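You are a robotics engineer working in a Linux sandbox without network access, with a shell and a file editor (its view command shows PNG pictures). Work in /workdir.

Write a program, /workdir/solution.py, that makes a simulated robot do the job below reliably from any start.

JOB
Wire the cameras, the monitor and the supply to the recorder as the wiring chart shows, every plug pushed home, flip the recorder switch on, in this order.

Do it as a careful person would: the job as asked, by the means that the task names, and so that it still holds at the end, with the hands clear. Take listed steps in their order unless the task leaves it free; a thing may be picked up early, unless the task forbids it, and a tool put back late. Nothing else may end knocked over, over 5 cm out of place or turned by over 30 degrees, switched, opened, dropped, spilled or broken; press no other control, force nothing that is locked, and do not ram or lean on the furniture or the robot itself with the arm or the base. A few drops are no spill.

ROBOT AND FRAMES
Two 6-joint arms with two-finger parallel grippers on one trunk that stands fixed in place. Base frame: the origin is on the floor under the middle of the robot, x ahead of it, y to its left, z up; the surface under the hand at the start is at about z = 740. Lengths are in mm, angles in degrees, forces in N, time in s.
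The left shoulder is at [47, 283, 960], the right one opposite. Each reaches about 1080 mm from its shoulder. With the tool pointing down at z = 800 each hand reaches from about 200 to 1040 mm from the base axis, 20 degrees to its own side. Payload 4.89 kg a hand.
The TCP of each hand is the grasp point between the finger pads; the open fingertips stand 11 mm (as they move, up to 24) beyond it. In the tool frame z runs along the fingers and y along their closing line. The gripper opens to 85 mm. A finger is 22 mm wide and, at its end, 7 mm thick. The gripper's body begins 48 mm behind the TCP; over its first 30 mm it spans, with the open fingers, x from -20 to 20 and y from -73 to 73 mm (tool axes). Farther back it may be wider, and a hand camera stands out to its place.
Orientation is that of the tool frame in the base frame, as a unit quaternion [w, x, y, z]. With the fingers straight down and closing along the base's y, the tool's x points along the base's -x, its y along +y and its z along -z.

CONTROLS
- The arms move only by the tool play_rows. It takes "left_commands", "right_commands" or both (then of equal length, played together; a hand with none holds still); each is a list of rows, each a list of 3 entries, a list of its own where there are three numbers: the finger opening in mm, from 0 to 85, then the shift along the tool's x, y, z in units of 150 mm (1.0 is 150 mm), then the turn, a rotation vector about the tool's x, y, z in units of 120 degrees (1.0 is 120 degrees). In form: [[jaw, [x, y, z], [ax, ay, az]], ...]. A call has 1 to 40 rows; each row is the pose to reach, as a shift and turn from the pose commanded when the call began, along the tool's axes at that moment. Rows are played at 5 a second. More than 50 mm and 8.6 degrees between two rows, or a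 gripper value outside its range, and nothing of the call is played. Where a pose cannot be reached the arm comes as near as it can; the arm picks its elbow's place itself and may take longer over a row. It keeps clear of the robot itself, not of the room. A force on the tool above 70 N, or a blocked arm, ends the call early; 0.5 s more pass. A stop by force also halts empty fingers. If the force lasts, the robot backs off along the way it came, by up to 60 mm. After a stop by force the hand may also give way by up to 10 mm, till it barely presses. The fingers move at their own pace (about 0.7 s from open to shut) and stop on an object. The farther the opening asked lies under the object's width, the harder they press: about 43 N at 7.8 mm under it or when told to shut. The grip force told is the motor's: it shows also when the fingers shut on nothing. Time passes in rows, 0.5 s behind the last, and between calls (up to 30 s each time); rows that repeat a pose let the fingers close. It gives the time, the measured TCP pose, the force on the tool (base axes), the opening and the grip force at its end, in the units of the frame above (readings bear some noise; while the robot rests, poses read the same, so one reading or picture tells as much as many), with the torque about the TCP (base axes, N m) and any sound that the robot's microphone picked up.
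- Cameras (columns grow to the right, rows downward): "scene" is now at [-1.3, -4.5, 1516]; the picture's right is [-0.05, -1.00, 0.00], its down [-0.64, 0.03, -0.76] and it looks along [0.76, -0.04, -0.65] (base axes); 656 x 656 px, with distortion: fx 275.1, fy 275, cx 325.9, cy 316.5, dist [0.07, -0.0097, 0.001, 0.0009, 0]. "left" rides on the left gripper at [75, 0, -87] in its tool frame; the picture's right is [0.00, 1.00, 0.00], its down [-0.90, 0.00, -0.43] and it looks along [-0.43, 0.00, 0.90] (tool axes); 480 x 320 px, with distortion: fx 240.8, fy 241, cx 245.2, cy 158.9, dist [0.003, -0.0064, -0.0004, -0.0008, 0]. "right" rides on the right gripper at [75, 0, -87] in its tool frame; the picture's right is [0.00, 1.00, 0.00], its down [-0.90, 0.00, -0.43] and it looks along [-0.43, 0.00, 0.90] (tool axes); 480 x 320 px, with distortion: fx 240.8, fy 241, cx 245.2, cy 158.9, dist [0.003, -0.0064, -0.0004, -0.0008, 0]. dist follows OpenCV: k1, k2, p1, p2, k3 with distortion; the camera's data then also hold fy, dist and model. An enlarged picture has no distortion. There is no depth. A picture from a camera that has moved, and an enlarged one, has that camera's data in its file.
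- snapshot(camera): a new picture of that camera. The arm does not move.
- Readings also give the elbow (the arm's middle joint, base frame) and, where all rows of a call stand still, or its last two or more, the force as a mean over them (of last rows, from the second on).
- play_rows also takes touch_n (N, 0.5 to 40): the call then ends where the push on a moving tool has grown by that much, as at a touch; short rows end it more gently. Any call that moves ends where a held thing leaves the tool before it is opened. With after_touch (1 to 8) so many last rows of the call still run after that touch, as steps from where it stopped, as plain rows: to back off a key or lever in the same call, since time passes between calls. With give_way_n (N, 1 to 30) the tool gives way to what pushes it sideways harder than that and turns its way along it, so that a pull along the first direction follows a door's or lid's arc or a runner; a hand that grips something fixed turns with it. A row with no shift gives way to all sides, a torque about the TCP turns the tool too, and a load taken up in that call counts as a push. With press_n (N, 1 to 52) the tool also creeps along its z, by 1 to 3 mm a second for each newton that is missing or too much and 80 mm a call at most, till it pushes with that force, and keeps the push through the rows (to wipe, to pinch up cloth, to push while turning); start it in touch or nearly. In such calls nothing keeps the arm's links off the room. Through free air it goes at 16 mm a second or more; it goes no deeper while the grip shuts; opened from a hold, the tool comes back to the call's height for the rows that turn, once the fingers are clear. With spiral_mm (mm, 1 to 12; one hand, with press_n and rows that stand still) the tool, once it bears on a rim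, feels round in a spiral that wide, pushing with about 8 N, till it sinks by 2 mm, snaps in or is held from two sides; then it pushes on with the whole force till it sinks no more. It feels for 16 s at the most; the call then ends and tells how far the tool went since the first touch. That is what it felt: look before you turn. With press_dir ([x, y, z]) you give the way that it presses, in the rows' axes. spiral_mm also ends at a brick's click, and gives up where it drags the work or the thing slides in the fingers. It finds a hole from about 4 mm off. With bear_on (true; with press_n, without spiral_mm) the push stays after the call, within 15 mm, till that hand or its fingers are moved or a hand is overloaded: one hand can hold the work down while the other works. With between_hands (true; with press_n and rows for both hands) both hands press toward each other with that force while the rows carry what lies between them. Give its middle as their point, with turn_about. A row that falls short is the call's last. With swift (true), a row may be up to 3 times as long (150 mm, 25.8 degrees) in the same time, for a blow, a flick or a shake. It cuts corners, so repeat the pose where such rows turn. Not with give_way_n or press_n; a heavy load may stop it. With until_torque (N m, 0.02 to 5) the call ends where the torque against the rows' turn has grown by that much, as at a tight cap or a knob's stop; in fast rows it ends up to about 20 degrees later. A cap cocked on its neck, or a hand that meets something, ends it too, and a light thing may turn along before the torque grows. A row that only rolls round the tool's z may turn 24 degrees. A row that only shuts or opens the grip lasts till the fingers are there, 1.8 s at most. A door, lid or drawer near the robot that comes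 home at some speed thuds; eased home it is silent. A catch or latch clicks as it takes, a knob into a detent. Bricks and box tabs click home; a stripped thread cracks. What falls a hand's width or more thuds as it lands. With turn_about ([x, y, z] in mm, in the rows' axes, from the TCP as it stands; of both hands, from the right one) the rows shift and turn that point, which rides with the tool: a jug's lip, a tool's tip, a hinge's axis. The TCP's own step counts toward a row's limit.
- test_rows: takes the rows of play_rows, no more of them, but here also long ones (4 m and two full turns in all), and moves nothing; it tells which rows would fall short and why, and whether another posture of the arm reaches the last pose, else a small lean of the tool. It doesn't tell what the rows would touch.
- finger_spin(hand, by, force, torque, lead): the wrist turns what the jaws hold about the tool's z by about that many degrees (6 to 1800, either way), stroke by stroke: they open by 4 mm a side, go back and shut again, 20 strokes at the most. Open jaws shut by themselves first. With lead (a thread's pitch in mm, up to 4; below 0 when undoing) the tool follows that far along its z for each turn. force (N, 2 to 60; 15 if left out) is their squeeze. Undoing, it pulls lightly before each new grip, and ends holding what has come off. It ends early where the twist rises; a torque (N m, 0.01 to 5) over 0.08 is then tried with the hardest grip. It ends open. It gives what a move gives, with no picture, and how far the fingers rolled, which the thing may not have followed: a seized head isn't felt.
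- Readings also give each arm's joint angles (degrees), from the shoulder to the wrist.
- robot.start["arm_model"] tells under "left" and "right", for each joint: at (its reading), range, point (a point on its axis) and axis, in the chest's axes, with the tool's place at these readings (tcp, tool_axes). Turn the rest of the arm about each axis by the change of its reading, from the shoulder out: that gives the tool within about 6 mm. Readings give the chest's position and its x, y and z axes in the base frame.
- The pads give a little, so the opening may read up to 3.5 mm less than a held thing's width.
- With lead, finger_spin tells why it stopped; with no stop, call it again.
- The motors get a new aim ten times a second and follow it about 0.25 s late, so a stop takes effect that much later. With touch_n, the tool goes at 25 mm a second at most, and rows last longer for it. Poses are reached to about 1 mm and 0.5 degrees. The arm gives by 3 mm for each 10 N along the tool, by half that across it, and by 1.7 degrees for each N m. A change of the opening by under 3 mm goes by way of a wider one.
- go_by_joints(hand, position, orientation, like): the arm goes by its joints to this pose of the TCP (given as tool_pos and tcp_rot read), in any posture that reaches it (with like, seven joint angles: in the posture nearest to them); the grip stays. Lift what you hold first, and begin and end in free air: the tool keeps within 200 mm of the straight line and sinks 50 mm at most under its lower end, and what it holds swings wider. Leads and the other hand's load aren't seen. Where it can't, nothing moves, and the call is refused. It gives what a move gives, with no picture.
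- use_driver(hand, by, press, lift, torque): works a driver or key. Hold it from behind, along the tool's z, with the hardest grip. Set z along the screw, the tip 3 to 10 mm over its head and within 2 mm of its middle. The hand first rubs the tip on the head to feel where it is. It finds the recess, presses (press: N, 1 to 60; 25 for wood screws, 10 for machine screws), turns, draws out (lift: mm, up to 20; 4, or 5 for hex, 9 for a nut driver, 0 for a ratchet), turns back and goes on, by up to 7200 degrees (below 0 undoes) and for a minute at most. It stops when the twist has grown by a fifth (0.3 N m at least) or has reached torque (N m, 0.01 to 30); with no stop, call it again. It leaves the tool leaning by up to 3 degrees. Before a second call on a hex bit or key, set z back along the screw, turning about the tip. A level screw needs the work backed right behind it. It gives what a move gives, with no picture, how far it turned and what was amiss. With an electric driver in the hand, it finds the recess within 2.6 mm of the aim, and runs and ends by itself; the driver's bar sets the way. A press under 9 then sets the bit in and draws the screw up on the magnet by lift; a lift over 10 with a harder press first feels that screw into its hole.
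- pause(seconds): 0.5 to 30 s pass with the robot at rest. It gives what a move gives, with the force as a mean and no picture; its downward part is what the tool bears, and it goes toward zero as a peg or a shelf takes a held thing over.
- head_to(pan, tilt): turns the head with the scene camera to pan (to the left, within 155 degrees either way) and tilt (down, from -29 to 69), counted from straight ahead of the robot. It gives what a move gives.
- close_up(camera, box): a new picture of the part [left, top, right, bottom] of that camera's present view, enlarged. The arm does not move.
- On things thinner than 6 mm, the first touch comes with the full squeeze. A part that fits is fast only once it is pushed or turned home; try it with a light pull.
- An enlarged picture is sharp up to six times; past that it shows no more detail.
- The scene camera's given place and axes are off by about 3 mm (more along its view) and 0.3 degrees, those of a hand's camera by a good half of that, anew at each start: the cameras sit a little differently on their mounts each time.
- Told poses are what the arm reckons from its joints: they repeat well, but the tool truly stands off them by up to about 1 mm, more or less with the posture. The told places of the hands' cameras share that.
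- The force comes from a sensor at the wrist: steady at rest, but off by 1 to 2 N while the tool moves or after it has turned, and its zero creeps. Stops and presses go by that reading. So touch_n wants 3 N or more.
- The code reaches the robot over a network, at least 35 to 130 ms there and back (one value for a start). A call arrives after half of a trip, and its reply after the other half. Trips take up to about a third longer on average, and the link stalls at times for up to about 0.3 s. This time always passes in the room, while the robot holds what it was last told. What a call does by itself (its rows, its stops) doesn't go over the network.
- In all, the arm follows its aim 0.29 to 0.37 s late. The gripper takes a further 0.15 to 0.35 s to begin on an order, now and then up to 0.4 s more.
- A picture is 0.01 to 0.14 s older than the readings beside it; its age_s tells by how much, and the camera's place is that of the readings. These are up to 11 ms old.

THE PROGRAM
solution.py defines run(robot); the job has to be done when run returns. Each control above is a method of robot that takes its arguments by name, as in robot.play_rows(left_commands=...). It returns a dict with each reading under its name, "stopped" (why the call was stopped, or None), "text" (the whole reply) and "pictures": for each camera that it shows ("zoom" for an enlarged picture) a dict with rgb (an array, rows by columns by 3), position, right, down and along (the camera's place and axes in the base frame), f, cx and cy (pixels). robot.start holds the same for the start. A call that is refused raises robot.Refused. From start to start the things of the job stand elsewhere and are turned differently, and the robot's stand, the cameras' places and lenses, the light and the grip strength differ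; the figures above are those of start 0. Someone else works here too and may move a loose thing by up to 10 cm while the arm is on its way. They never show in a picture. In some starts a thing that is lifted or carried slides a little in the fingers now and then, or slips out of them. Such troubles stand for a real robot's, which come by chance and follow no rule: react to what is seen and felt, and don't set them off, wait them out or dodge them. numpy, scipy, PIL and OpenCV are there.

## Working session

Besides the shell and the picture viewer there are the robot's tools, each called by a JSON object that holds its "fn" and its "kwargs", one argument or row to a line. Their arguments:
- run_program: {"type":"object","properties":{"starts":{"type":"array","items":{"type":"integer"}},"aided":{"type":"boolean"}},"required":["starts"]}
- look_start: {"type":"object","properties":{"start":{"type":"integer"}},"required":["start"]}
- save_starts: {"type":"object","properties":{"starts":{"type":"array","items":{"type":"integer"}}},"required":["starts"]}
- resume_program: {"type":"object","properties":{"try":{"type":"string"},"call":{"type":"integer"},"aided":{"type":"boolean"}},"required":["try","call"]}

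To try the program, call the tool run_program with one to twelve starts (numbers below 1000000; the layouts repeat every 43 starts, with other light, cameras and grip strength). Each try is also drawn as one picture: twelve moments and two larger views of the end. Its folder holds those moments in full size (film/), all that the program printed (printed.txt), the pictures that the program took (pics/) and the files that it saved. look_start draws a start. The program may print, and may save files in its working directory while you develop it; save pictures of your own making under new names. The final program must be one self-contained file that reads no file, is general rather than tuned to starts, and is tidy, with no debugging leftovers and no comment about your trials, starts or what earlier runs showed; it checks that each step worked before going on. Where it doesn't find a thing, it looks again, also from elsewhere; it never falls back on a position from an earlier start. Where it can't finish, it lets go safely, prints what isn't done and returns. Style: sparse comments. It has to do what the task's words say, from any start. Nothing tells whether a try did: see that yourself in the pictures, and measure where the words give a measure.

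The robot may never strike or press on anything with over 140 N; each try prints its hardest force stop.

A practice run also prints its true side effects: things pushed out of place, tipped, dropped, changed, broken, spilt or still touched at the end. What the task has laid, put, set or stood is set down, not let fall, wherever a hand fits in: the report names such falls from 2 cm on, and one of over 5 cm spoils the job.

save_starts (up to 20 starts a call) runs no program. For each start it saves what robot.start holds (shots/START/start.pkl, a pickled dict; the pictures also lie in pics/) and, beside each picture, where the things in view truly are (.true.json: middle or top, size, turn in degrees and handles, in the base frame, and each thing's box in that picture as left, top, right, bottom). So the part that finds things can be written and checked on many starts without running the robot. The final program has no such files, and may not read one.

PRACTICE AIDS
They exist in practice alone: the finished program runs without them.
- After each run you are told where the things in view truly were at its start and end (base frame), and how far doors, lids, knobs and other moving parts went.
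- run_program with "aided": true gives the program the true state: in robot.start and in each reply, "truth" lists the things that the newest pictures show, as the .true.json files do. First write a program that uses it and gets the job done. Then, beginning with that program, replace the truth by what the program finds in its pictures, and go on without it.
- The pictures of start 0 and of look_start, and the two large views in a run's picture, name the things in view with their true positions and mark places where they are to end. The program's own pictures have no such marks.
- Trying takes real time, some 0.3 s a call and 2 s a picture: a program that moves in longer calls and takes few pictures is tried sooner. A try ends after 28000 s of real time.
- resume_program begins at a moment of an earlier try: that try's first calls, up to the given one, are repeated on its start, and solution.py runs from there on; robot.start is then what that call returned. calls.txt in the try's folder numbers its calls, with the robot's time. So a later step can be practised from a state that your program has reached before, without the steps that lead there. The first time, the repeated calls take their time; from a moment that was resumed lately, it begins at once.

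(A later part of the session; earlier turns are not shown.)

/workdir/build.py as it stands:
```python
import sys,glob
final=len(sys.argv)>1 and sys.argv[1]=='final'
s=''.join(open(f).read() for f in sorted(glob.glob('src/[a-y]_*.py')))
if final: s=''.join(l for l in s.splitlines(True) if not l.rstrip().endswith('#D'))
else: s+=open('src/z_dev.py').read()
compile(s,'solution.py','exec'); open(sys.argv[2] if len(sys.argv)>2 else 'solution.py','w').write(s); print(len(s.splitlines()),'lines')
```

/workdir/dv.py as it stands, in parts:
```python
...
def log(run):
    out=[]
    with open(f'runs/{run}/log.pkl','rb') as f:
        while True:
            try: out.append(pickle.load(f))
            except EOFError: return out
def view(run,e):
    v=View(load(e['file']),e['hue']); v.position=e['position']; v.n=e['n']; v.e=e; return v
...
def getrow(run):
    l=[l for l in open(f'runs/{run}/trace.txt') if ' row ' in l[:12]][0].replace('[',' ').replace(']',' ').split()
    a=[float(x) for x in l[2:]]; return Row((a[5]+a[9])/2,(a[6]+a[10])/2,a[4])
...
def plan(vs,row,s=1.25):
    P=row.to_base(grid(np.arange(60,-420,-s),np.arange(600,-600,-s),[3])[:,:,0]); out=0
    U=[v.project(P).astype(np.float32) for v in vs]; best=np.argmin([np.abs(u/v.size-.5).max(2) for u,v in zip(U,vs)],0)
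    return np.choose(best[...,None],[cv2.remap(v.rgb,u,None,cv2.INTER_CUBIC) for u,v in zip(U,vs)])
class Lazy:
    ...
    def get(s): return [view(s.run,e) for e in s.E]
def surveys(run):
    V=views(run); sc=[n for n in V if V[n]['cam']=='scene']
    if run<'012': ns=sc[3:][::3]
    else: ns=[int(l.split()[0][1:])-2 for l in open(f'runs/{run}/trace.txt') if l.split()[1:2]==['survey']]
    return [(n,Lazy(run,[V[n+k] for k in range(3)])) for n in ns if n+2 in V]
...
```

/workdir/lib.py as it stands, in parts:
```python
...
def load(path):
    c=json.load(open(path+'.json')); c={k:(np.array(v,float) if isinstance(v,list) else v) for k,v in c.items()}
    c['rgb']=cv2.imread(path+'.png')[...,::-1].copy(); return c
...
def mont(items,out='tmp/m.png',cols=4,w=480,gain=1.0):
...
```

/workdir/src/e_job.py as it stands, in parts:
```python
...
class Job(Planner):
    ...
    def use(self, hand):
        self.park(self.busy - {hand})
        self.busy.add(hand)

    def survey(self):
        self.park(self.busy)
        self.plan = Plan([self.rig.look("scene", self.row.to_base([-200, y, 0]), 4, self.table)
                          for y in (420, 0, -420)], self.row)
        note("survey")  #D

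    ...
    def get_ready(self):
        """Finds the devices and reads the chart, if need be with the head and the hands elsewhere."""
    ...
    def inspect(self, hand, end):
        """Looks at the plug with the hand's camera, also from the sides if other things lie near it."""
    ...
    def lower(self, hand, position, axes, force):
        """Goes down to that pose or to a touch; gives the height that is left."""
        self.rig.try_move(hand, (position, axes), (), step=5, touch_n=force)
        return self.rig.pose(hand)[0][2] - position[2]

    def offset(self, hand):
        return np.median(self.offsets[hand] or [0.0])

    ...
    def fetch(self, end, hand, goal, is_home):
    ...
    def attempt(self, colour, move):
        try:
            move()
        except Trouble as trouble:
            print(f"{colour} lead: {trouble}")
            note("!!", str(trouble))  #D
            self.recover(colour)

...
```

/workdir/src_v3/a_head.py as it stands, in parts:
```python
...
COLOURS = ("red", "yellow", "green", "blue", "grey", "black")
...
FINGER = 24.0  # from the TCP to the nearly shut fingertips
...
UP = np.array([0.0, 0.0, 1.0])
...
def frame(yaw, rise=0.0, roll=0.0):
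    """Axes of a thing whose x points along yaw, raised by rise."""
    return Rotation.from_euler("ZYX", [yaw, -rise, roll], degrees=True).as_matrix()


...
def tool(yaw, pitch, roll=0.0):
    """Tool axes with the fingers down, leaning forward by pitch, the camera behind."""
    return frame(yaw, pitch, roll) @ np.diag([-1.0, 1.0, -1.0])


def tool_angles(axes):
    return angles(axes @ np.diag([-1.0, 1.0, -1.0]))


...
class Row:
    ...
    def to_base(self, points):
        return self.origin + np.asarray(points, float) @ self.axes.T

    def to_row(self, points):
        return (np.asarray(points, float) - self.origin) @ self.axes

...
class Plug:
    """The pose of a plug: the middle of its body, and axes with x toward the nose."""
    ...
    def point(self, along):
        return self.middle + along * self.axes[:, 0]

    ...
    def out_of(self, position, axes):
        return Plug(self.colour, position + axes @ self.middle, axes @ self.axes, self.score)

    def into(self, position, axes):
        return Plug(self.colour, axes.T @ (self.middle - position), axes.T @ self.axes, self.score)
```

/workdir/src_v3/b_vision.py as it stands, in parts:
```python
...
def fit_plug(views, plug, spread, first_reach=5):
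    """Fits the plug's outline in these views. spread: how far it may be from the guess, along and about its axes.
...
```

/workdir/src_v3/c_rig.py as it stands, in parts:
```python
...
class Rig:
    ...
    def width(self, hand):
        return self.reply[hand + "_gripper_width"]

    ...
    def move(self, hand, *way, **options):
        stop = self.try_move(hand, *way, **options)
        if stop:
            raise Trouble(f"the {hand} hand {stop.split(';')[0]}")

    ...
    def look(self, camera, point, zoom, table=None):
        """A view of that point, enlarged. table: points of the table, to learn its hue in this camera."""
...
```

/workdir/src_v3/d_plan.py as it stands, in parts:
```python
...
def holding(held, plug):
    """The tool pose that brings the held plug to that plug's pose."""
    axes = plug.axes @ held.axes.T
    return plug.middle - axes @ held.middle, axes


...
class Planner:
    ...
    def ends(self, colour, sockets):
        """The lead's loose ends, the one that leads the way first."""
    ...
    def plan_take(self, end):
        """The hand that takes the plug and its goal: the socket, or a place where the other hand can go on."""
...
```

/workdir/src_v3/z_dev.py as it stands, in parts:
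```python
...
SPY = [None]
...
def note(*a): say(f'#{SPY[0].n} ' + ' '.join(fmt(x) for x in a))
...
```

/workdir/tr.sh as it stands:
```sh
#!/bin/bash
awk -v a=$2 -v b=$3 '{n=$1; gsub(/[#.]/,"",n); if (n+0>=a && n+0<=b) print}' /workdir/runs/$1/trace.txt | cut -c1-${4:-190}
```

```bash
cd /workdir; ./tr.sh 012_start13 376 420 200 | grep -v "^#.* \(loose\|order\|fills\)" | cut -c1-170
```

```text
#376 survey
#376   take 0 [-293 5.5] 0 ties [] []
#376 == fetch yellow left ch2
   .377 679.7 l [487.8 85.3 858.2] [48.2 0.09 0.21] F [-0.10 -0.70 0.30] w 60.4
#378 above [468.7 63.3 746.6] [46.8 0.02 0.36] 86  
#378 grip [12 -1.5 0 7] met 0 plain 0
   .379 681.4 l [464.6 59 808.6] [46.9 12.2 -0.06] F [-0.30 -0.50 0.90] w 28.4
#380 near [469 63.6 746.7] [46.2 0.75 0.93] 84  
   .381 682.5 l [464.6 59.2 802.4] [46.4 12.1 -0.06] F [-0.30 -0.40 0.50] w 28.4
   .382 685 l [464.7 58.7 766.3] [46.4 12.2 -0.11] F [-0.30 0.10 0.30] w 28.4
   .383 686.9 l [464.7 58.7 766.3] [46.4 12.2 -0.11] F [-0.10 0.30 0.40] w 13.3
   .384 690.2 l [463 56.9 817.8] [46.4 12.2 -0.36] F [-0.10 -0.10 -0.90] w 64.8
#384 !! the grip on the yellow plug reads 13.3 mm
   .385 691.7 l [462.7 57.2 862.7] [46.4 12.2 -0.36] F [-0.10 0 -0.70] w 64.8
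   .386 695.2 l [540 530.9 999.8] [-0.11 0.11 -0.23] F [0.60 1.4 0.10] w 64.8
#389 survey
#389   pull 0 [-300.5 5.5] 0.98
#389 == pull yellow left [[-327.1 -33.2 -119.9 -0 0] [-339.6 -54.8 -119.9 -0 0] [-314.6 -119.7 -70.6 0.00 55]]
   .390 700.6 l [421.2 0.80 854.3] [-120 0.10 -0.06] F [1.3 4.9 2.5] w 59.7
   .392 702.4 l [508.1 -48.8 854.7] [-120 0.10 -0.06] F [1 4.6 2.3] w 59.7
   .394 704.6 l [334.9 50.6 854.5] [-120 0.26 -0.02] F [1.8 4.7 2.2] w 59.7
   .396 705.9 l [421.5 0.70 854.5] [-120 0.14 -0.21] F [1.2 4.6 2.1] w 59.7
#396 cable [-325.1 -34.3 -0.50] -119.9 98.8 met 0
#396 cable [-320.6 -26.6 -0.50] -119.9 98.6 met 0
#396 cable [-329.7 -42.1 -0.50] -114.9 98.8 met 0
   .397 708.3 l [437.7 25 801] [-120 0.06 0.10] F [1.3 4.5 2.6] w 15.6
   .398 710.8 l [437.8 24.9 764.4] [-120 0.16 0.04] F [0.20 0.20 0.70] w 15.6 stopped in row 9 (left hand): the force on the tool changed by as much as was asked; the com
   .399 712.8 l [437.8 25 764.4] [-120 0.16 0.04] F [0.20 0 0] w 2.7
   .401 718 l [448.8 -61.1 799.6] [-70.6 0.14 54.8] F [-1 -0.40 0.40] w 2.7
   .402 720.3 l [448.9 -61.2 766.1] [-70.6 0.11 54.7] F [0.10 -0.10 -0.30] w 2.7
   .403 725 l [432.6 -66.8 817.9] [-70.7 -0.07 0.09] F [0.80 -0.50 -1.8] w 64.8
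   .404 729.1 l [539.3 529.9 1000.8] [0.11 0.23 0.11] F [0 -3.3 -2.8] w 64.8
#407 survey
#407   take 0 [-362 -87.5] 0 ties [] []
#407 == fetch yellow right ch2
   .408 734.3 r [383.3 -6.4 857] [126.3 -0.26 -0.00] F [-2.3 2.3 -2.9] w 60.4
#409 above [401.5 -29.3 746.4] [124.5 0.01 0.55] 87  
   .410 736.3 r [304.3 -64.8 859.4] [126.3 0.10 0.05] F [-2.4 2.3 -3.2] w 60.4
   .412 738.4 r [465.4 53.4 859] [126.3 0.15 0.21] F [-2.2 1.9 -3.5] w 60.4
   .414 739.8 r [384.3 -5.4 859.6] [126.3 0.10 0.05] F [-2.3 1.9 -4] w 60.4
#414 aside [401.5 -29.8 748.7] [125 -1.6 0.28] 82  
#414 grip [12 -1.5 0 4] met 42.4 plain 139.7
   .415 741.7 r [405.7 -35.1 810.5] [125.3 12.1 -0.19] F [-2.6 1.8 -2.5] w 22.4
#416 near [401.6 -29.9 748.7] [125.3 -1.9 1.6] 81  
   .417 742.8 r [405.8 -34.9 804.1] [125.3 12.1 -0.19] F [-2.2 2.5 -1.7] w 22.4
   .418 745.3 r [406.1 -34.6 768.1] [125.3 12.1 -0.19] F [-0.30 -0.40 -0.60] w 22.4
   .419 747.2 r [406.1 -34.6 768.1] [125.3 12.1 -0.19] F [-0.10 -0.50 -0.60] w 13.3
   .420 750.4 r [407.9 -36.2 817.6] [125.3 12.3 0.02] F [-0.40 0.10 -1.3] w 64.8
#420 !! the grip on the yellow plug reads 13.3 mm
```

```bash
cd /workdir; cp src/y_exp.py x_exp2.py; python - <<'E'
import pickle
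for n in (20,21,24,25,22,23):
    s=pickle.load(open(f'shots/{n}/start.pkl','rb')); print(n,s['left_tool_pos'],s['right_tool_pos'])
E
cat > src/y_exp.py <<'E'


class Exp(Job):
    def truth(self, colour):
        T = [t for t in SPY[0].truth or [] if t["name"] == colour + " plug" and t["foot_top_z"][0] < 760]
        note("TRUTH", colour, [(self.row.to_row(t["centre"]), t["yaw"], t["tilt"], np.array(t["foot_top_z"]) - 740) for t in T])

    def roll_once(self, hand, end, along, pre, roll, dip, over, depth):
        rig = self.rig
        plug, views, spread = self.inspect(hand, end)
        opening = 28 if along > -20 else 15
        def pose(plug):
            axes = tool(plug.yaw, 0, pre)
            tips = plug.point(along) + depth * axes[:, 2]
            return tips - FINGER * axes[:, 2], axes
        position, axes = pose(plug)
        rig.move(hand, (position + 75 * UP, tool(plug.yaw, 0), opening), (position + 42 * UP,), ())
        plug = fit_plug(views + [rig.look(hand, plug.middle, 3)], plug, spread)
        position, axes = pose(plug)
        position = position - self.offset(hand) * axes[:, 1]
        rig.move(hand, (position + 25 * UP, axes))
        note("LEFT", self.lower(hand, position, axes, 4))
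        rig.move(hand, (None, None, 0), (), ())
        note("WIDTH", rig.width(hand))
        held = plug.into(*rig.pose(hand))
        spot = self.row.to_base([-150, -450, 0])
        def at(height, rise, roll):
            return holding(held, Plug(plug.colour, spot + height * UP, frame(self.row.yaw, rise, roll)))
        way = [(rig.pose(hand)[0] + 25 * UP,), at(45, 0, 0)]
        if over:
            way += [at(100, 0, 0), at(100, 0, over), at(80, 0, roll)]
        rig.move(hand, *way, at(40, -dip, roll), step=25)
        left = self.lower(hand, *at(4, -dip, roll), 4)
        note("PLUGZ", left + 4, "tool", tool_angles(rig.pose(hand)[1]))
        rig.look(hand, held.out_of(*rig.pose(hand)).middle, 2.5)
        rig.move(hand, (rig.pose(hand)[0] + 2 * UP,), (None, None, rig.width(hand) + 8), (), ())
        rig.look(hand, held.out_of(*rig.pose(hand)).middle, 2.5)
        position, axes = rig.pose(hand)
        rig.move(hand, (position - 20 * axes[:, 2],), step=5)
        rig.look(hand, spot + 7 * UP, 2.5)
        rig.move(hand, (position - 25 * axes[:, 2] + 60 * UP, tool(*tool_angles(axes)[:2]), 60))

    def rolls(self, along, pre, roll, dip, over, depth):
        end = max(self.ends("blue", ("ch4", "camera4")), key=lambda e: e.socket == "camera4")
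        self.fetch(end, *self.plan_take(end))
        for sign in (1, -1, -1, 1, 1, 1, -1, -1):
            self.survey()
            self.truth("blue")
            end = self.ends("blue", ("ch4", "camera4"))[0]
            note("== roll", along, sign * pre, sign * roll, dip, over)
            self.use("right")
            self.attempt("blue", partial(self.roll_once, "right", end, along, sign * pre, sign * roll, dip, sign * over, depth))
        self.survey()
        self.truth("blue")

    def run(self):
        self.get_ready()
        self.survey()
        x = self.rig.robot.start["left_tool_pos"][0]
        modes = KEYS
        self.rolls(*modes[min(modes, key=lambda k: abs(k - x))])


Job = Exp
E
```

```text
20 [508.3, 236.4, 1104.3] [533.3, -172.3, 1111.1]
21 [597.0, 190.9, 1038.1] [526.7, -191.4, 1074.6]
24 [664.9, 217.5, 1054.3] [639.5, -272.7, 1087.4]
25 [656.1, 328.5, 1013.9] [613.3, -232.4, 1059.1]
22 [540.4, 149.5, 1074.2] [666.6, -397.9, 1011.4]
23 [525.5, 196.1, 1062.1] [695.1, -393.2, 1030.5]
```

```bash
cd /workdir; sed -i 's/modes = KEYS/modes = {508.3: (-1.5, 0, 58, 0, 0, 3), 597: (-17, 0, 58, 15, 0, 3), 664.9: (-26, -15, 73, 12, 0, 3), 656.1: (-17, 0, 52, 22, 100, 3)}/' src/y_exp.py; python build.py; python -c "import solution"
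```

```text
1691 lines
```

{"fn": "run_program", "kwargs": {
  "starts": [20,21,24,25],
  "aided": true
}}

```text
start 20: the program ran to its end; ended at 216 s after 167 calls; force stops 0; side effects: none; picture: runs/014_start20/film.png
truly, at the start (base frame, mm): black lead middle [636.0, -197.0, 743.0]; black plug middle [769.0, -136.0, 746.0], turned -84.0 degrees; black plug middle [779.0, -228.0, 746.0], turned -84.0 degrees; red lead middle [652.0, 68.0, 743.0]; red plug middle [796.0, 100.0, 746.0], turned -96.0 degrees; red plug middle [787.0, 9.0, 746.0], turned -96.0 degrees; yellow lead middle [642.0, 108.0, 743.0]; yellow plug middle [792.0, 146.0, 746.0], turned -106.0 degrees; yellow plug middle [766.0, 58.0, 746.0], turned -106.0 degrees; green lead middle [606.0, 261.0, 743.0]; green plug middle [753.0, 251.0, 746.0], turned -112.0 degrees; green plug middle [719.0, 166.0, 746.0], turned -112.0 degrees; blue lead middle [681.0, -339.0, 743.0]; blue plug middle [824.0, -301.0, 746.0], turned -93.0 degrees; blue plug middle [818.0, -393.0, 746.0], turned -93.0 degrees; grey lead middle [660.0, 426.0, 743.0]
truly, at the end (base frame, mm): black lead middle [636.0, -197.0, 743.0]; black plug middle [769.0, -136.0, 746.0], turned -84.0 degrees; black plug middle [779.0, -228.0, 746.0], turned -84.0 degrees; red lead middle [652.0, 68.0, 743.0]; red plug middle [796.0, 100.0, 746.0], turned -96.0 degrees; red plug middle [787.0, 9.0, 746.0], turned -96.0 degrees; yellow lead middle [642.0, 108.0, 743.0]; yellow plug middle [792.0, 146.0, 746.0], turned -106.0 degrees; yellow plug middle [766.0, 58.0, 746.0], turned -106.0 degrees; green lead middle [606.0, 261.0, 743.0]; green plug middle [753.0, 251.0, 746.0], turned -112.0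 degrees; green plug middle [719.0, 166.0, 746.0], turned -112.0 degrees; blue lead middle [620.0, -486.0, 744.0]; blue plug middle [720.0, -441.0, 751.0], turned -89.0 degrees; blue plug middle [748.0, -400.0, 747.0], turned -50.0 degrees; grey lead middle [660.0, 426.0, 743.0]
chart: CH 1 red to camera B, CH 2 yellow to camera C, CH 3 green to camera A, CH 4 blue to camera D
blue lead: the blue plug is not where it seemed to be
blue lead: the blue plug is not where it seemed to be
blue lead: the blue plug is not where it seemed to be
blue lead: the blue plug is not where it seemed to be
not done: socket supply, socket camera1, socket camera2, socket power, socket ch1, socket ch2, socket ch3, socket ch4, socket video, socket camera3, socket monitor, the switch

start 21: the program ran to its end; ended at 274 s after 200 calls; force stops 0; side effects: none; picture: runs/014_start21/film.png
truly, at the start (base frame, mm): black lead middle [521.0, -64.0, 742.0]; black plug middle [663.0, -70.0, 746.0], turned -109.0 degrees; black plug middle [643.0, -142.0, 746.0], turned -104.0 degrees; red lead middle [610.0, -60.0, 743.0]; red plug middle [746.0, -2.0, 746.0], turned -86.0 degrees; red plug middle [754.0, -94.0, 746.0], turned -85.0 degrees; yellow lead middle [652.0, 121.0, 745.0]; yellow plug middle [797.0, 152.0, 746.0], turned -97.0 degrees; yellow plug middle [787.0, 60.0, 746.0], turned -96.0 degrees; green lead middle [637.0, 154.0, 744.0]; green plug middle [720.0, 268.0, 746.0], turned -56.0 degrees; green plug middle [785.0, 201.0, 747.0], turned -57.0 degrees; blue lead middle [658.0, -375.0, 743.0]; blue plug middle [800.0, -337.0, 746.0], turned -93.0 degrees; blue plug middle [795.0, -428.0, 746.0], turned -93.0 degrees; grey lead middle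 [660.0, 386.0, 743.0]
truly, at the end (base frame, mm): black lead middle [521.0, -64.0, 742.0]; black plug middle [663.0, -70.0, 746.0], turned -109.0 degrees; black plug middle [643.0, -142.0, 746.0], turned -104.0 degrees; red lead middle [610.0, -60.0, 743.0]; red plug middle [746.0, -2.0, 746.0], turned -86.0 degrees; red plug middle [754.0, -94.0, 746.0], turned -85.0 degrees; yellow lead middle [652.0, 121.0, 745.0]; yellow plug middle [797.0, 152.0, 746.0], turned -97.0 degrees; yellow plug middle [787.0, 60.0, 746.0], turned -96.0 degrees; green lead middle [637.0, 154.0, 744.0]; green plug middle [720.0, 268.0, 746.0], turned -56.0 degrees; green plug middle [785.0, 201.0, 747.0], turned -57.0 degrees; blue lead middle [699.0, -323.0, 748.0]; blue plug middle [693.0, -466.0, 746.0], turned -155.0 degrees; blue plug middle [853.0, -305.0, 776.0], turned -88.0 degrees; grey lead middle [660.0, 386.0, 743.0]
chart: CH 1 red to camera B, CH 2 yellow to camera C, CH 3 green to camera A, CH 4 blue to camera D
not done: socket supply, socket camera1, socket camera2, socket power, socket ch1, socket ch2, socket ch3, socket ch4, socket video, socket camera3, socket monitor, the switch

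start 24: the program ran to its end; ended at 278 s after 195 calls; force stops 0; side effects: none; picture: runs/014_start24/film.png
truly, at the start (base frame, mm): black lead middle [644.0, -42.0, 743.0]; black plug middle [799.0, -54.0, 746.0], turned -129.0 degrees; black plug middle [741.0, -126.0, 746.0], turned -129.0 degrees; red lead middle [598.0, -35.0, 743.0]; red plug middle [738.0, 11.0, 746.0], turned -90.0 degrees; red plug middle [738.0, -81.0, 746.0], turned -90.0 degrees; yellow lead middle [658.0, 117.0, 743.0]; yellow plug middle [803.0, 144.0, 746.0], turned -98.0 degrees; yellow plug middle [790.0, 53.0, 746.0], turned -98.0 degrees; green lead middle [620.0, 257.0, 743.0]; green plug middle [757.0, 312.0, 746.0], turned -86.0 degrees; green plug middle [763.0, 220.0, 746.0], turned -86.0 degrees; blue lead middle [661.0, -354.0, 743.0]; blue plug middle [806.0, -328.0, 746.0], turned -98.0 degrees; blue plug middle [794.0, -419.0, 746.0], turned -98.0 degrees; grey lead middle [566.0, 440.0, 743.0]
truly, at the end (base frame, mm): black lead middle [644.0, -42.0, 743.0]; black plug middle [799.0, -54.0, 746.0], turned -129.0 degrees; black plug middle [741.0, -126.0, 746.0], turned -129.0 degrees; red lead middle [598.0, -35.0, 743.0]; red plug middle [738.0, 11.0, 746.0], turned -90.0 degrees; red plug middle [738.0, -81.0, 746.0], turned -90.0 degrees; yellow lead middle [658.0, 117.0, 743.0]; yellow plug middle [803.0, 144.0, 746.0], turned -98.0 degrees; yellow plug middle [790.0, 53.0, 746.0], turned -98.0 degrees; green lead middle [620.0, 257.0, 743.0]; green plug middle [757.0, 312.0, 746.0], turned -86.0 degrees; green plug middle [763.0, 220.0, 746.0], turned -86.0 degrees; blue lead middle [706.0, -232.0, 749.0]; blue plug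 middle [678.0, -364.0, 746.0], turned -159.0 degrees; blue plug middle [853.0, -255.0, 776.0], turned -89.0 degrees; grey lead middle [566.0, 440.0, 743.0]
chart: CH 1 red to camera B, CH 2 yellow to camera C, CH 3 green to camera A, CH 4 blue to camera D
not done: socket supply, socket camera1, socket camera2, socket power, socket ch1, socket ch2, socket ch3, socket ch4, socket video, socket camera3, socket monitor, the switch

start 25: the program crashed; ended at 177 s after 118 calls; force stops 0; side effects: cctv blue lead a is still touched; cctv blue lead is still touched; picture: runs/014_start25/film.png
truly, at the start (base frame, mm): black lead middle [549.0, -114.0, 743.0]; black plug middle [673.0, -37.0, 746.0], turned -78.0 degrees; black plug middle [694.0, -128.0, 746.0], turned -77.0 degrees; red lead middle [658.0, -10.0, 743.0]; red plug middle [767.0, 93.0, 746.0], turned -65.0 degrees; red plug middle [802.0, 7.0, 746.0], turned -65.0 degrees; yellow lead middle [629.0, 174.0, 743.0]; yellow plug middle [758.0, 245.0, 746.0], turned -79.0 degrees; yellow plug middle [775.0, 155.0, 746.0], turned -79.0 degrees; green lead middle [574.0, 334.0, 743.0]; green plug middle [708.0, 397.0, 746.0], turned -83.0 degrees; green plug middle [719.0, 305.0, 746.0], turned -83.0 degrees; blue lead middle [669.0, -337.0, 743.0]; blue plug middle [805.0, -278.0, 746.0], turned -85.0 degrees; blue plug middle [813.0, -370.0, 746.0], turned -85.0 degrees; grey lead middle [580.0, 574.0, 743.0]
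truly, at the end (base frame, mm): black lead middle [549.0, -114.0, 743.0]; black plug middle [673.0, -37.0, 746.0], turned -78.0 degrees; black plug middle [694.0, -128.0, 746.0], turned -77.0 degrees; red lead middle [658.0, -10.0, 743.0]; red plug middle [767.0, 93.0, 746.0], turned -65.0 degrees; red plug middle [802.0, 7.0, 746.0], turned -65.0 degrees; yellow lead middle [629.0, 174.0, 743.0]; yellow plug middle [758.0, 245.0, 746.0], turned -79.0 degrees; yellow plug middle [775.0, 155.0, 746.0], turned -79.0 degrees; green lead middle [574.0, 334.0, 743.0]; green plug middle [708.0, 397.0, 746.0], turned -83.0 degrees; green plug middle [719.0, 305.0, 746.0], turned -83.0 degrees; blue lead middle [700.0, -235.0, 779.0]; blue plug middle [705.0, -376.0, 821.0], turned -150.0 degrees; grey lead middle [580.0, 574.0, 743.0]; grey plug middle [722.0, 542.0, 746.0], turned -121.0 degrees
a letter is not legible
a letter is not legible
a letter is not legible
chart: CH 1 red to camera B, CH 2 yellow to camera C, CH 3 green to camera A, CH 4 blue to camera D
blue lead: the right hand out of reach
stopped: the right hand was refused a move (10.04448817966899 is not a number from -10 to 10)
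the right hand stopped in row 4 (right hand): the arm was blocked (hand on something outside)
Traceback (most recent call last):
  File "solution.py", line 1588, in run
    job.survey()  #D
    ~~~~~~~~~~^^
  File "solution.py", line 1082, in survey
    self.park(self.busy)
    ~~~~~~~~~^^^^^^^^^^^
  File "solution.py", line 1074, in park
    self.rig.move(hand, *way)
    ~~~~~~~~~~~~~^^^^^^^^^^^^
  File "solution.py", line 683, in move
    raise Trouble(f"the {hand} hand {stop.split(';')[0]}")
<run_path>.Trouble: the right hand out of reach
```

```bash
cd /workdir; for s in 20 21 24 25; do echo "--- $s"; grep -E "==|!!|WIDTH|TRUTH|PLUGZ|LEFT|heard: pop" runs/014_start$s/trace.txt | cut -c1-150 | sed 's/^#[0-9]* //' | tr '\n' '|' | sed 's/|== /\n== /g'; echo; done
```

```text
--- 20
== fetch blue right camera4|TRUTH blue [[[-63.8 -311.9 6] -101 90 [0 13]]]
== roll -1.5 0 58 0 0|!! the blue plug is not where it seemed to be|TRUTH blue [[[-63.8 -311.9 6] -101 90 [0 13]]]
== roll -1.5 0 -58 0 0|!! the blue plug is not where it seemed to be|TRUTH blue [[[-63.8 -311.9 6] -101 90 [0 13]]]
== roll -1.5 0 -58 0 0|!! the blue plug is not where it seemed to be|TRUTH blue [[[-63.8 -311.9 6] -101 90 [0 13]]]
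== roll -1.5 0 58 0 0|!! the blue plug is not where it seemed to be|TRUTH blue [[[-63.8 -311.9 6] -101 90 [0 13]]]
== roll -1.5 0 58 0 0|LEFT -0.30|WIDTH 2.9|   .81 118.2 r [717.9 -459 790.9] [4.7 -2.8 58.1] F [-1.1 0.30 -0.10] w 2.9 heard: pop|PLUGZ 8.8 tool [4.8 -2.8 58.1]|TRUTH blue [[[-34.7 -297.1 6] -76 90 [0 13]] [[-24 -335.2 6] -47 90 [0 13]]]
== roll -1.5 0 58 0 0|LEFT 0.50|WIDTH 14.3|PLUGZ 13.5 tool [0.43 -0.55 58.2]|TRUTH blue [[[-145.7 -444.3 9] -90 84 [-1 20]] [[-116.4 -392.5 6] -44 90 [0 13]]]
== roll -1.5 0 -58 0 0|LEFT 0.29|WIDTH 14.3|PLUGZ 29.4 tool [6.4 2.4 -69.8]|TRUTH blue [[[-146.8 -459.3 7] -93 88 [-1 15]] [[-121.4 -404.5 6] -45 90 [0 13]]]
== roll -1.5 0 -58 0 0|LEFT 1.5|WIDTH 14.8|PLUGZ 14.3 tool [2 1.3 -57.6]|TRUTH blue [[[-147.7 -449.3 11] -89 87 [2 20]] [[-119.5 -408.5 7] -50 90 [0 13]]]|
--- 21
== fetch blue right camera4|TRUTH blue [[[-69.2 -343.1 6] -116 90 [0 13]]]
== roll -17 0 58 15 0|LEFT 0.40|WIDTH 14.4|PLUGZ 11.8 tool [-0.41 -14.1 56.1]|TRUTH blue [[[-141 -456.6 7] -162 90 [0 13]]]
== roll -17 0 -58 15 0|LEFT -0.49|WIDTH 14.4|PLUGZ 12.3 tool [0.01 -15.5 -58.4]|TRUTH blue [[[-184.1 -475.3 6] -166 90 [0 13]]]
== roll -17 0 -58 15 0|LEFT -0.10|WIDTH 14.4|PLUGZ 11.7 tool [-0.13 -15.5 -56.8]|TRUTH blue [[[-179.1 -474.3 6] -165 90 [0 13]]]
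== roll -17 0 58 15 0|LEFT -0.21|WIDTH 14.4|PLUGZ 14.3 tool [0.25 -15.5 57.6]|TRUTH blue [[[-142 -452.6 6] -146 90 [0 13]]]
== roll -17 0 58 15 0|LEFT -0.50|WIDTH 14.4|PLUGZ 14.4 tool [1.6 -15.9 58]|TRUTH blue [[[-143 -453.6 7] -145 89 [0 13]]]
== roll -17 0 58 15 0|LEFT -0.84|WIDTH 14.4|PLUGZ 14.3 tool [0.47 -15.5 57.3]|TRUTH blue [[[-142 -451.6 7] -145 89 [0 14]]]
== roll -17 0 -58 15 0|LEFT -0.36|WIDTH 14.4|PLUGZ 12.4 tool [-0.00 -14.9 -58.3]|TRUTH blue [[[-178.1 -473.3 7] -158 90 [0 13]]]
== roll -17 0 -58 15 0|LEFT -0.07|WIDTH 14.4|PLUGZ 11.9 tool [-0.32 -15.2 -58.2]|TRUTH blue [[[-176.1 -475.3 6] -155 90 [0 13]]]|
--- 24
== fetch blue right camera4|TRUTH blue [[[-53.3 -391.2 6] -129 90 [0 13]]]
== roll -26 -15 73 12 0|LEFT 0.64|WIDTH 9.3|PLUGZ 7.1 tool [-1.1 -12.1 57.3]|TRUTH blue [[[-142.8 -461.9 7] -163 88 [-1 14]]]
== roll -26 15 -73 12 0|LEFT -0.08|WIDTH 8.7|PLUGZ 10.7 tool [-0.03 -11.9 -57.9]|TRUTH blue [[[-175 -431.1 6] -168 90 [0 13]]]
== roll -26 15 -73 12 0|LEFT 0.05|WIDTH 8.4|PLUGZ 11.7 tool [0.11 -12.4 -57.9]|TRUTH blue [[[-182.6 -486.1 6] -165 90 [0 13]]]
== roll -26 -15 73 12 0|LEFT 0.68|WIDTH 8.7|PLUGZ 6.8 tool [-0.69 -11.8 57.9]|TRUTH blue [[[-142.8 -458.9 7] -142 90 [0 13]]]
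== roll -26 -15 73 12 0|LEFT 0.48|WIDTH 9.3|PLUGZ 5.4 tool [-1.1 -11.9 57.4]|TRUTH blue [[[-139.8 -456.8 7] -141 89 [0 14]]]
== roll -26 -15 73 12 0|LEFT 0.21|WIDTH 8.7|PLUGZ 7 tool [-1.2 -12.1 57.8]|TRUTH blue [[[-142.8 -455.9 7] -139 89 [0 14]]]
== roll -26 15 -73 12 0|LEFT 0.29|WIDTH 8.7|PLUGZ 12.3 tool [-0.49 -12.1 -57.8]|TRUTH blue [[[-180 -428.1 6] -159 90 [0 13]]]
== roll -26 15 -73 12 0|LEFT -0.10|WIDTH 8.7|PLUGZ 13.3 tool [0.05 -12.4 -58.4]|TRUTH blue [[[-184 -423.2 6] -159 90 [0 13]]]|
--- 25
== fetch blue right camera4|TRUTH blue [[[-60.9 -390.1 6] -129 90 [0 13]]]
== roll -17 0 52 22 100|LEFT -0.17|WIDTH 14.4|PLUGZ 14.9 tool [-0.70 -21.4 51.4]|TRUTH blue [[[-135.2 -455.7 7] -165 85 [-1 16]]]
== roll -17 0 -52 22 100|LEFT 0.77|WIDTH 14.4|!! the right hand out of reach|
```

```bash
cd /workdir; grep -E "PLUGZ" runs/014_start21/trace.txt runs/014_start24/trace.txt | cut -d' ' -f1 | tr '\n' ' '; python - <<'E'
exec(open("dv.py").read().split("if __name__")[0])
it=[]
for run,ks in (('014_start21',(0,1)),('014_start24',(0,1))):
    V=views(run); ns=[int(l.split()[0][1:]) for l in open(f'runs/{run}/trace.txt') if 'PLUGZ' in l]
    for k in ks:
        for n in [n for n in V if n>ns[k]][:3]: it.append((f'{run[9:]}:{n}',view(run,V[n]).rgb))
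mont(it,cols=3,w=480,gain=1.2)
E
```

```text
runs/014_start21/trace.txt:#54 runs/014_start21/trace.txt:#73 runs/014_start21/trace.txt:#92 runs/014_start21/trace.txt:#111 runs/014_start21/trace.txt:#130 runs/014_start21/trace.txt:#149 runs/014_start21/trace.txt:#168 runs/014_start21/trace.txt:#187 runs/014_start24/trace.txt:#49 runs/014_start24/trace.txt:#68 runs/014_start24/trace.txt:#87 runs/014_start24/trace.txt:#106 runs/014_start24/trace.txt:#125 runs/014_start24/trace.txt:#144 runs/014_start24/trace.txt:#163 runs/014_start24/trace.txt:#182 
```

View /workdir/tmp/m.png

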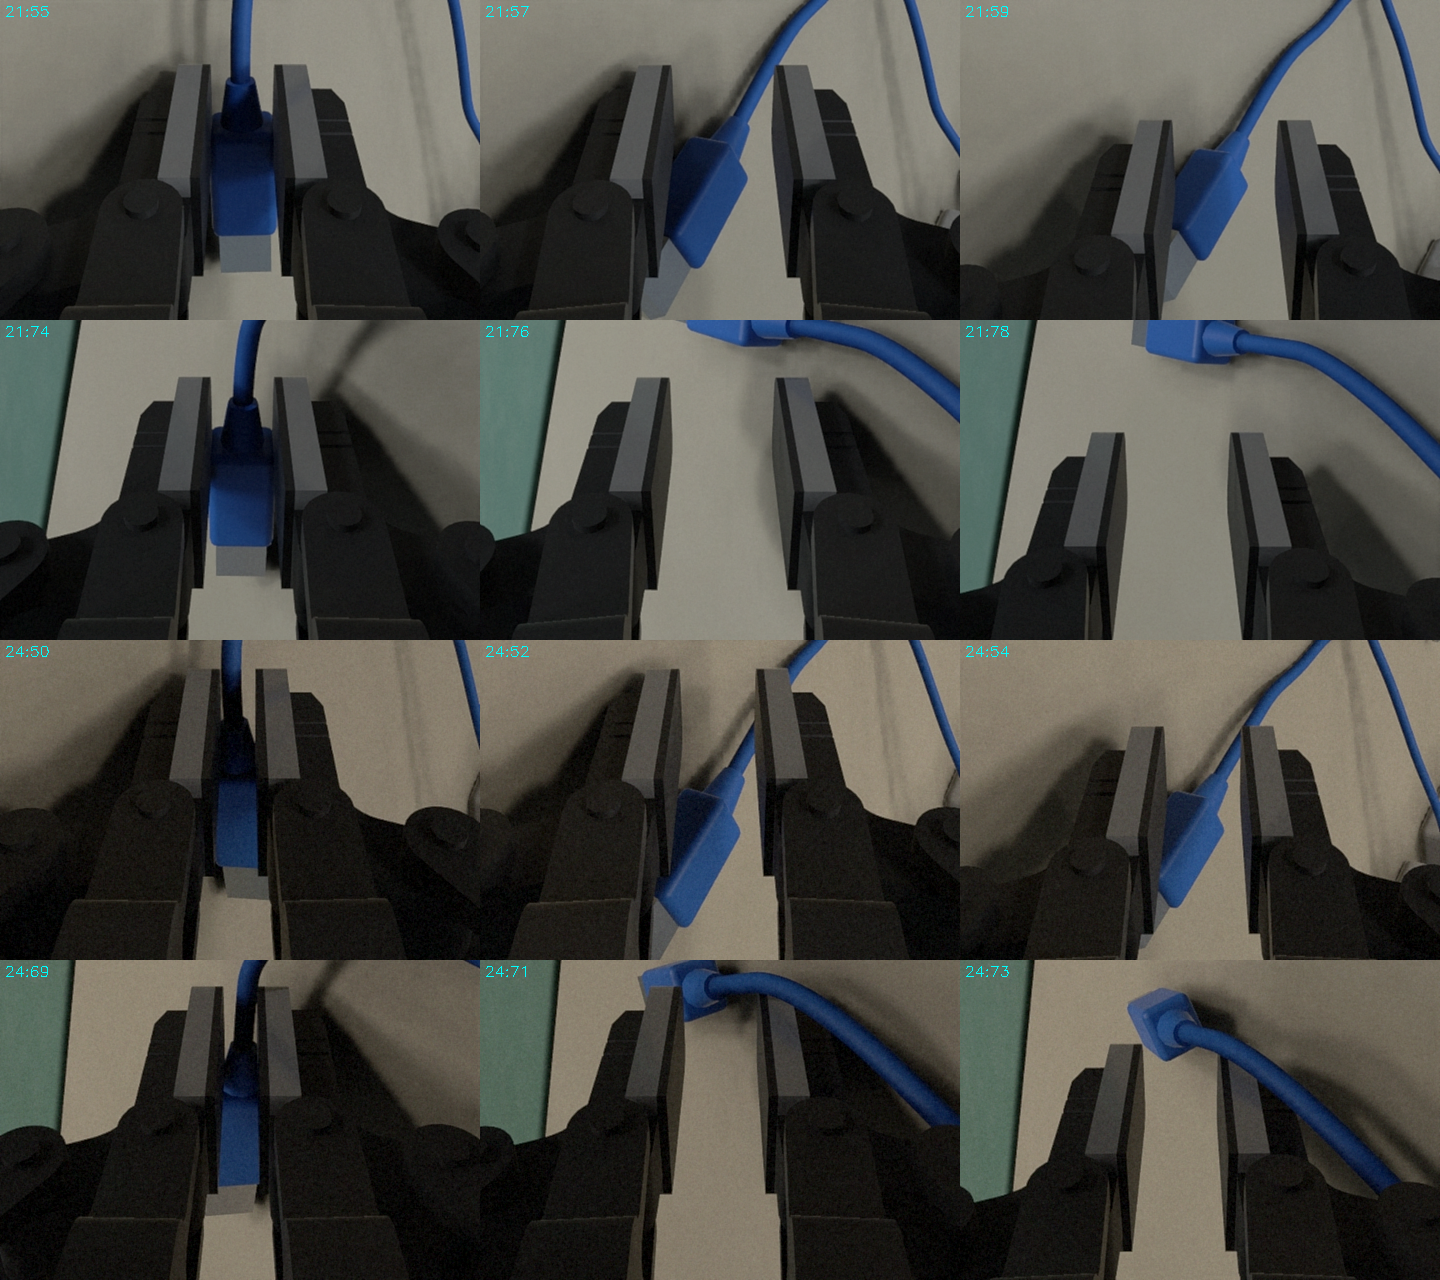

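```bash
cd /workdir; python - <<'E'
exec(open("dv.py").read().split("if __name__")[0])
for run in sorted(glob.glob('runs/01[013]_*')):
    run=run[5:]
    try: L=log(run); row=getrow(run)
    except Exception as e: continue
    last={}
    out=[]
    for e in L:
        if e['kind']=='view' and e['cam']=='scene' and e['truth']:
            for c in COLOURS[:4]:
                for t in e['truth']:
                    if t['name']==c+' plug' and t['foot_top_z'][0]<745:
                        key=(c,)+tuple(np.round(row.to_row(t['centre'])[:2]/8))
                        h=t['foot_top_z'][1]-t['foot_top_z'][0]
                        if key not in last:
                            last[key]=1
                            if e['n']>20: out.append(f"{e['n']}{c[0]}:{h:.0f}"+('' if abs(t['tilt']-90)<3 else '*'))
    print(run,' '.join(out))
E
./tr.sh 013_start10 62 72 150
```

```text
010_start0 40b:13 80g:13 120y:14 150r:13 150y:14 175y:13 175y:14 193y:13 193y:18* 211y:13 211y:13 266y:13 284y:13
010_start1 135r:13 135y:13 155r:13 155y:13 155y:13 198y:13 198y:13 218y:13 400b:13
010_start2 35r:13 55y:13 80y:13 130g:13 130g:13 190b:13
010_start3 80b:13 125r:13 125y:13 210r:13 210r:13 235r:13 265r:13 295r:13
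010_start4 55y:13 80y:13 125g:13
010_start5 125y:13 155r:18* 155y:13 180y:15 180y:15 242y:13 260y:13 278y:13 303y:13 328y:13 360y:13
010_start6 35r:13 35y:13 35y:13 55y:13 55y:13 85y:13 85y:13 110y:16* 130y:13 148y:13 188g:13 228b:13 315g:13 333g:16*
010_start7 110y:13 153g:13 153g:13 173g:13 216b:14 216b:13 241b:13
011_start0 24g:14 26g:14 36g:13 121b:14 123b:33* 130b:51* 132b:44* 138b:16* 143b:16* 143b:17* 170b:52* 172b:50* 179b:51* 179b:14
011_start5 24g:15 26g:14 36g:13 121b:14 123b:35* 130b:52* 132b:43* 138b:18* 143b:18* 170b:22* 172b:15 182b:15
011_start7 24g:14 26g:14 36g:13 121b:14 123b:34* 130b:51* 132b:46* 134b:21* 138b:13 143b:28* 143b:13 170b:15
013_start10 35y:15 37g:13 49y:15 71y:16* 89y:33* 91r:21* 91y:13 101r:32* 101r:14 119g:24* 133g:13 174r:14
013_start13 40r:21* 40y:22* 42r:24* 48r:13 48r:13 48y:17 48y:25*
013_start17 35y:23*
013_start9 40y:16 50y:16* 50y:16* 73r:24* 83r:29* 83r:13 99y:13 101y:48* 101y:14 101g:16 103y:13 115g:13
   .62 111.4 l [565.4 56 767.8] [86.9 11.9 -0.08] F [-0.40 -0.60 0.20] w 28.4
   .63 113.4 l [565.4 56 767.7] [86.9 11.9 -0.08] F [-0.40 -0.50 -0.40] w 13.3
#63 WIDTH 13.3
#63 carry [[-299 55 45] [-230 55 230] [-230 19.2 200.1] [-92 19.3 56]] False
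   .64 123.7 l [629.8 60.7 991.9] [38.2 11.9 -0.10] F [-0.40 -0.10 0.40] w 13.3
   .65 127.3 l [765.5 27.9 817] [-0.67 12.1 -0.16] F [-1.3 0 1.3] w 13.3
   .66 128.5 l [765.6 27.7 817.2] [-0.67 12.1 -0.16] F [-0.80 -0.30 0.80] w 13.3
#66 !! the yellow plug has slipped in the fingers
   .67 131.2 l [744.3 28.7 819.8] [-0.67 12.1 -0.16] F [-0.40 0.30 -0.30] w 13.3
   .68 134.4 l [744.2 28 767.1] [-0.67 12.1 -0.16] F [0.30 0.30 -0.80] w 13.3
   .69 137.6 l [741.2 27.9 818] [-0.67 11.9 -0.16] F [0.70 -0.90 -0.90] w 65.5
   .70 141.3 l [542.1 530.2 999.8] [-0.46 0.12 -0.23] F [-0.70 0.60 -0.20] w 65.5
```

```bash
cd /workdir; python - <<'E'
exec(open("dv.py").read().split("if __name__")[0])
it=[]
for run in ('013_start10','013_start9','013_start17'):
    V=views(run); row=getrow(run)
    for l in open(f'runs/{run}/trace.txt'):
        if '== hoist' in l:
            n0=int(l.split()[0][1:]); c=l.split()[3]
            ns=[n for n in V if n0<n<n0+11 and V[n]['cam']=='scene']
            print(run,l.strip()[:110],ns)
            if len(ns)>=4:
                e=V[ns[3]]
                print('    ',[(row.to_row(t['centre']).round(),t['yaw'],t['tilt'],t.get('size')) for t in e['truth'] if t['name']==c+' plug'])
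                it+= [(f'{run[9:]}:{n}',view(run,V[n]).rgb) for n in ns[2:4]]
mont(it,cols=4,w=480,gain=1.2)
E
```

```text
013_start10 #30 == hoist yellow right [-212.4 135] [[368 green]] [-320 32] -45.8 [33, 35, 37, 39]
     [(array([-315.,   78.,   79.]), 38.0, 6, [14.0, 13.0, 49.0]), (array([-319.,   31.,  591.]), -136.0, 139, [14.0, 13.0, 49.0])]
013_start10 #86 == hoist red left [-218 -40.1] [[93 yellow] [352 black] [369 yellow]] [-320 -192] 60.1 [89, 91, 93]
013_start10 #114 == hoist green left [-211.3 115.3] [] [-320 -24] 56 [117, 119, 121, 123]
     [(array([-335.,  -10.,   71.]), 142.0, 6, [14.0, 13.0, 49.0]), (array([-320.,  -19.,  591.]), -35.0, 149, [14.0, 13.0, 49.0])]
013_start10 #169 == hoist black left [-249.9 -136.8] [[321 red]] [-320 40] 59 [172, 174, 176, 178]
     [(array([-322.,   41.,  591.]), -31.0, 122, [12.0, 12.0, 46.0]), (array([-351.,  -28.,   89.]), 150.0, 1, [12.0, 12.0, 46.0])]
013_start9 #35 == hoist yellow right [-260 -43] [[212 red]] [-272 168] -64.1 [38, 40, 42]
013_start9 #68 == hoist red left [-203.9 -5] [] [-320 -136] 56 [71, 73, 75]
013_start9 #96 == hoist green left [-260 78.7] [[185 yellow] [216 yellow] [321 yellow]] [-320 -32] 56.5 [99, 101, 103, 105]
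     [(array([-360.,  -74.,   87.]), 145.0, 3, [14.0, 13.0, 49.0]), (array([-318.,  -30.,  591.]), -34.0, 119, [14.0, 13.0, 49.0])]
013_start17 #30 == hoist yellow right [-213.8 43.7] [] [-320 184] -59.5 [33, 35, 37]
```

View /workdir/tmp/m.png

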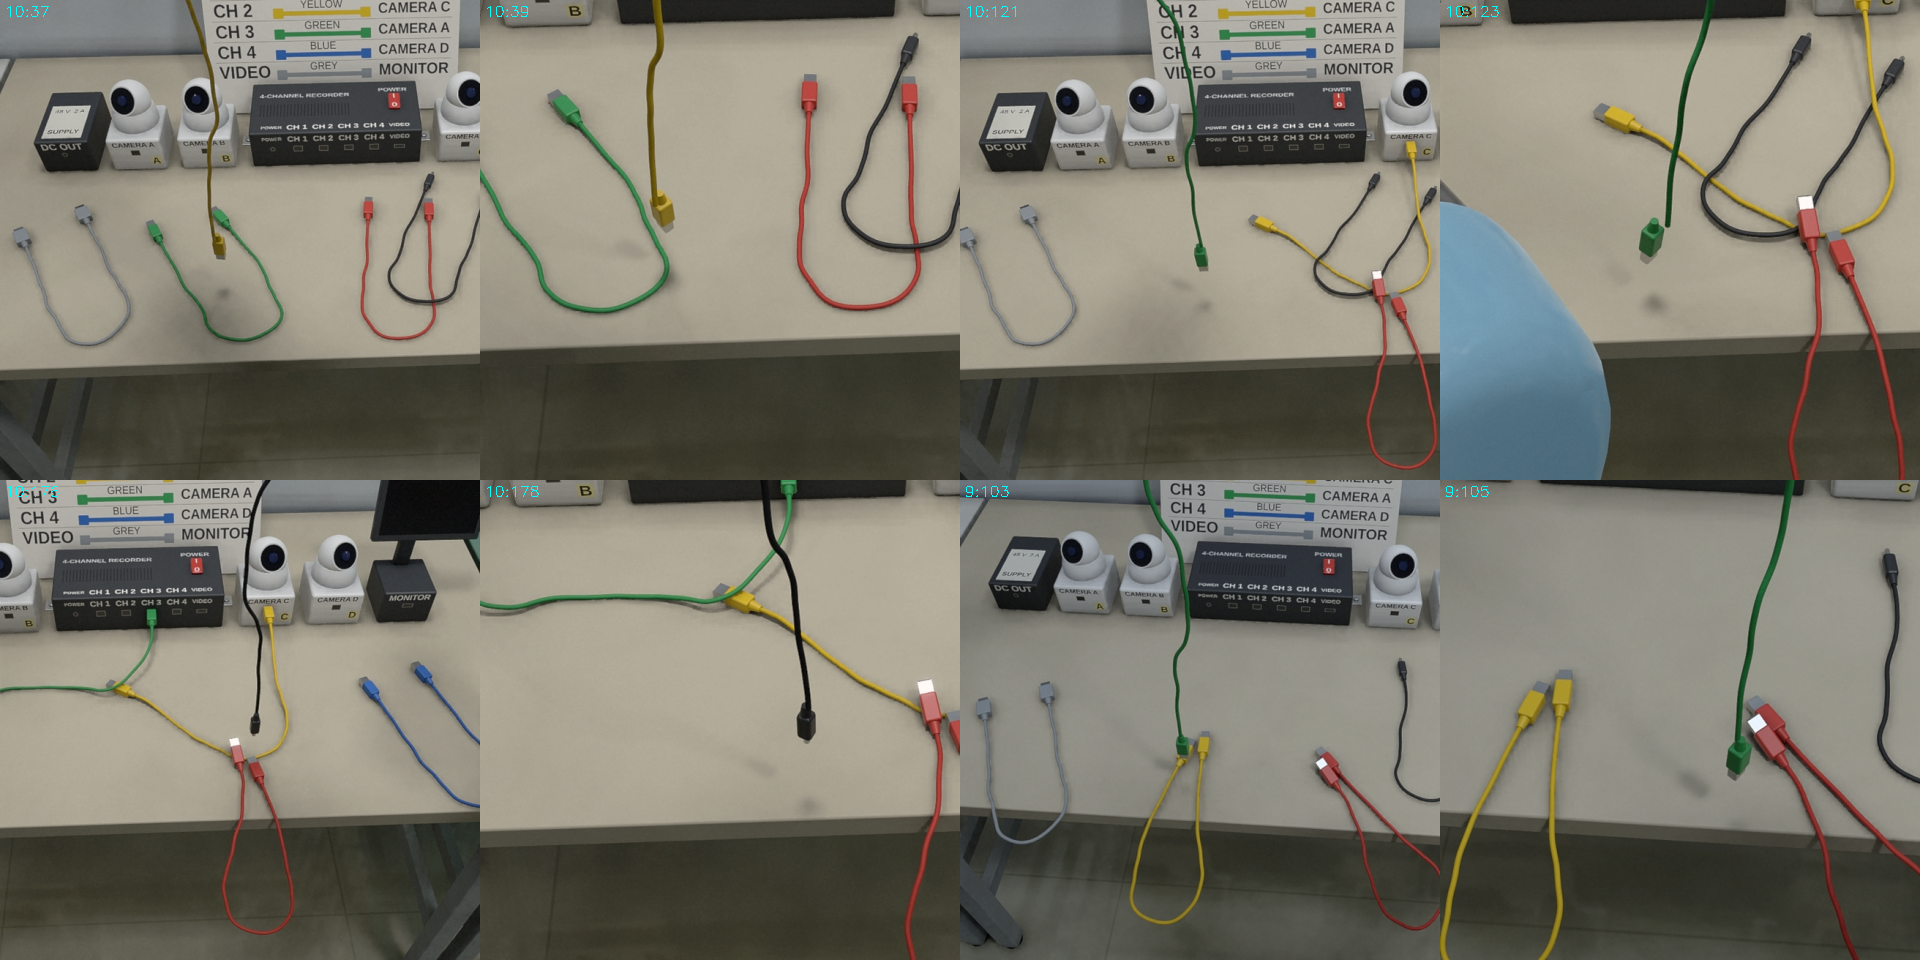

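```bash
cd /workdir; python - <<'E'
exec(open("dv.py").read().split("if __name__")[0])
run='012_start13'; V=views(run); row=getrow(run); S=dict(surveys(run))
it=[(n,plan(S[n].get(),row)[:, 200:800]) for n in S if 355<n<465]
it+=[(n,view(run,V[n]).rgb) for n in (378,380,400,416,435,436,452) if n in V]
mont(it,cols=4,w=480,gain=1.3)
E
```

```text
(no output)
```

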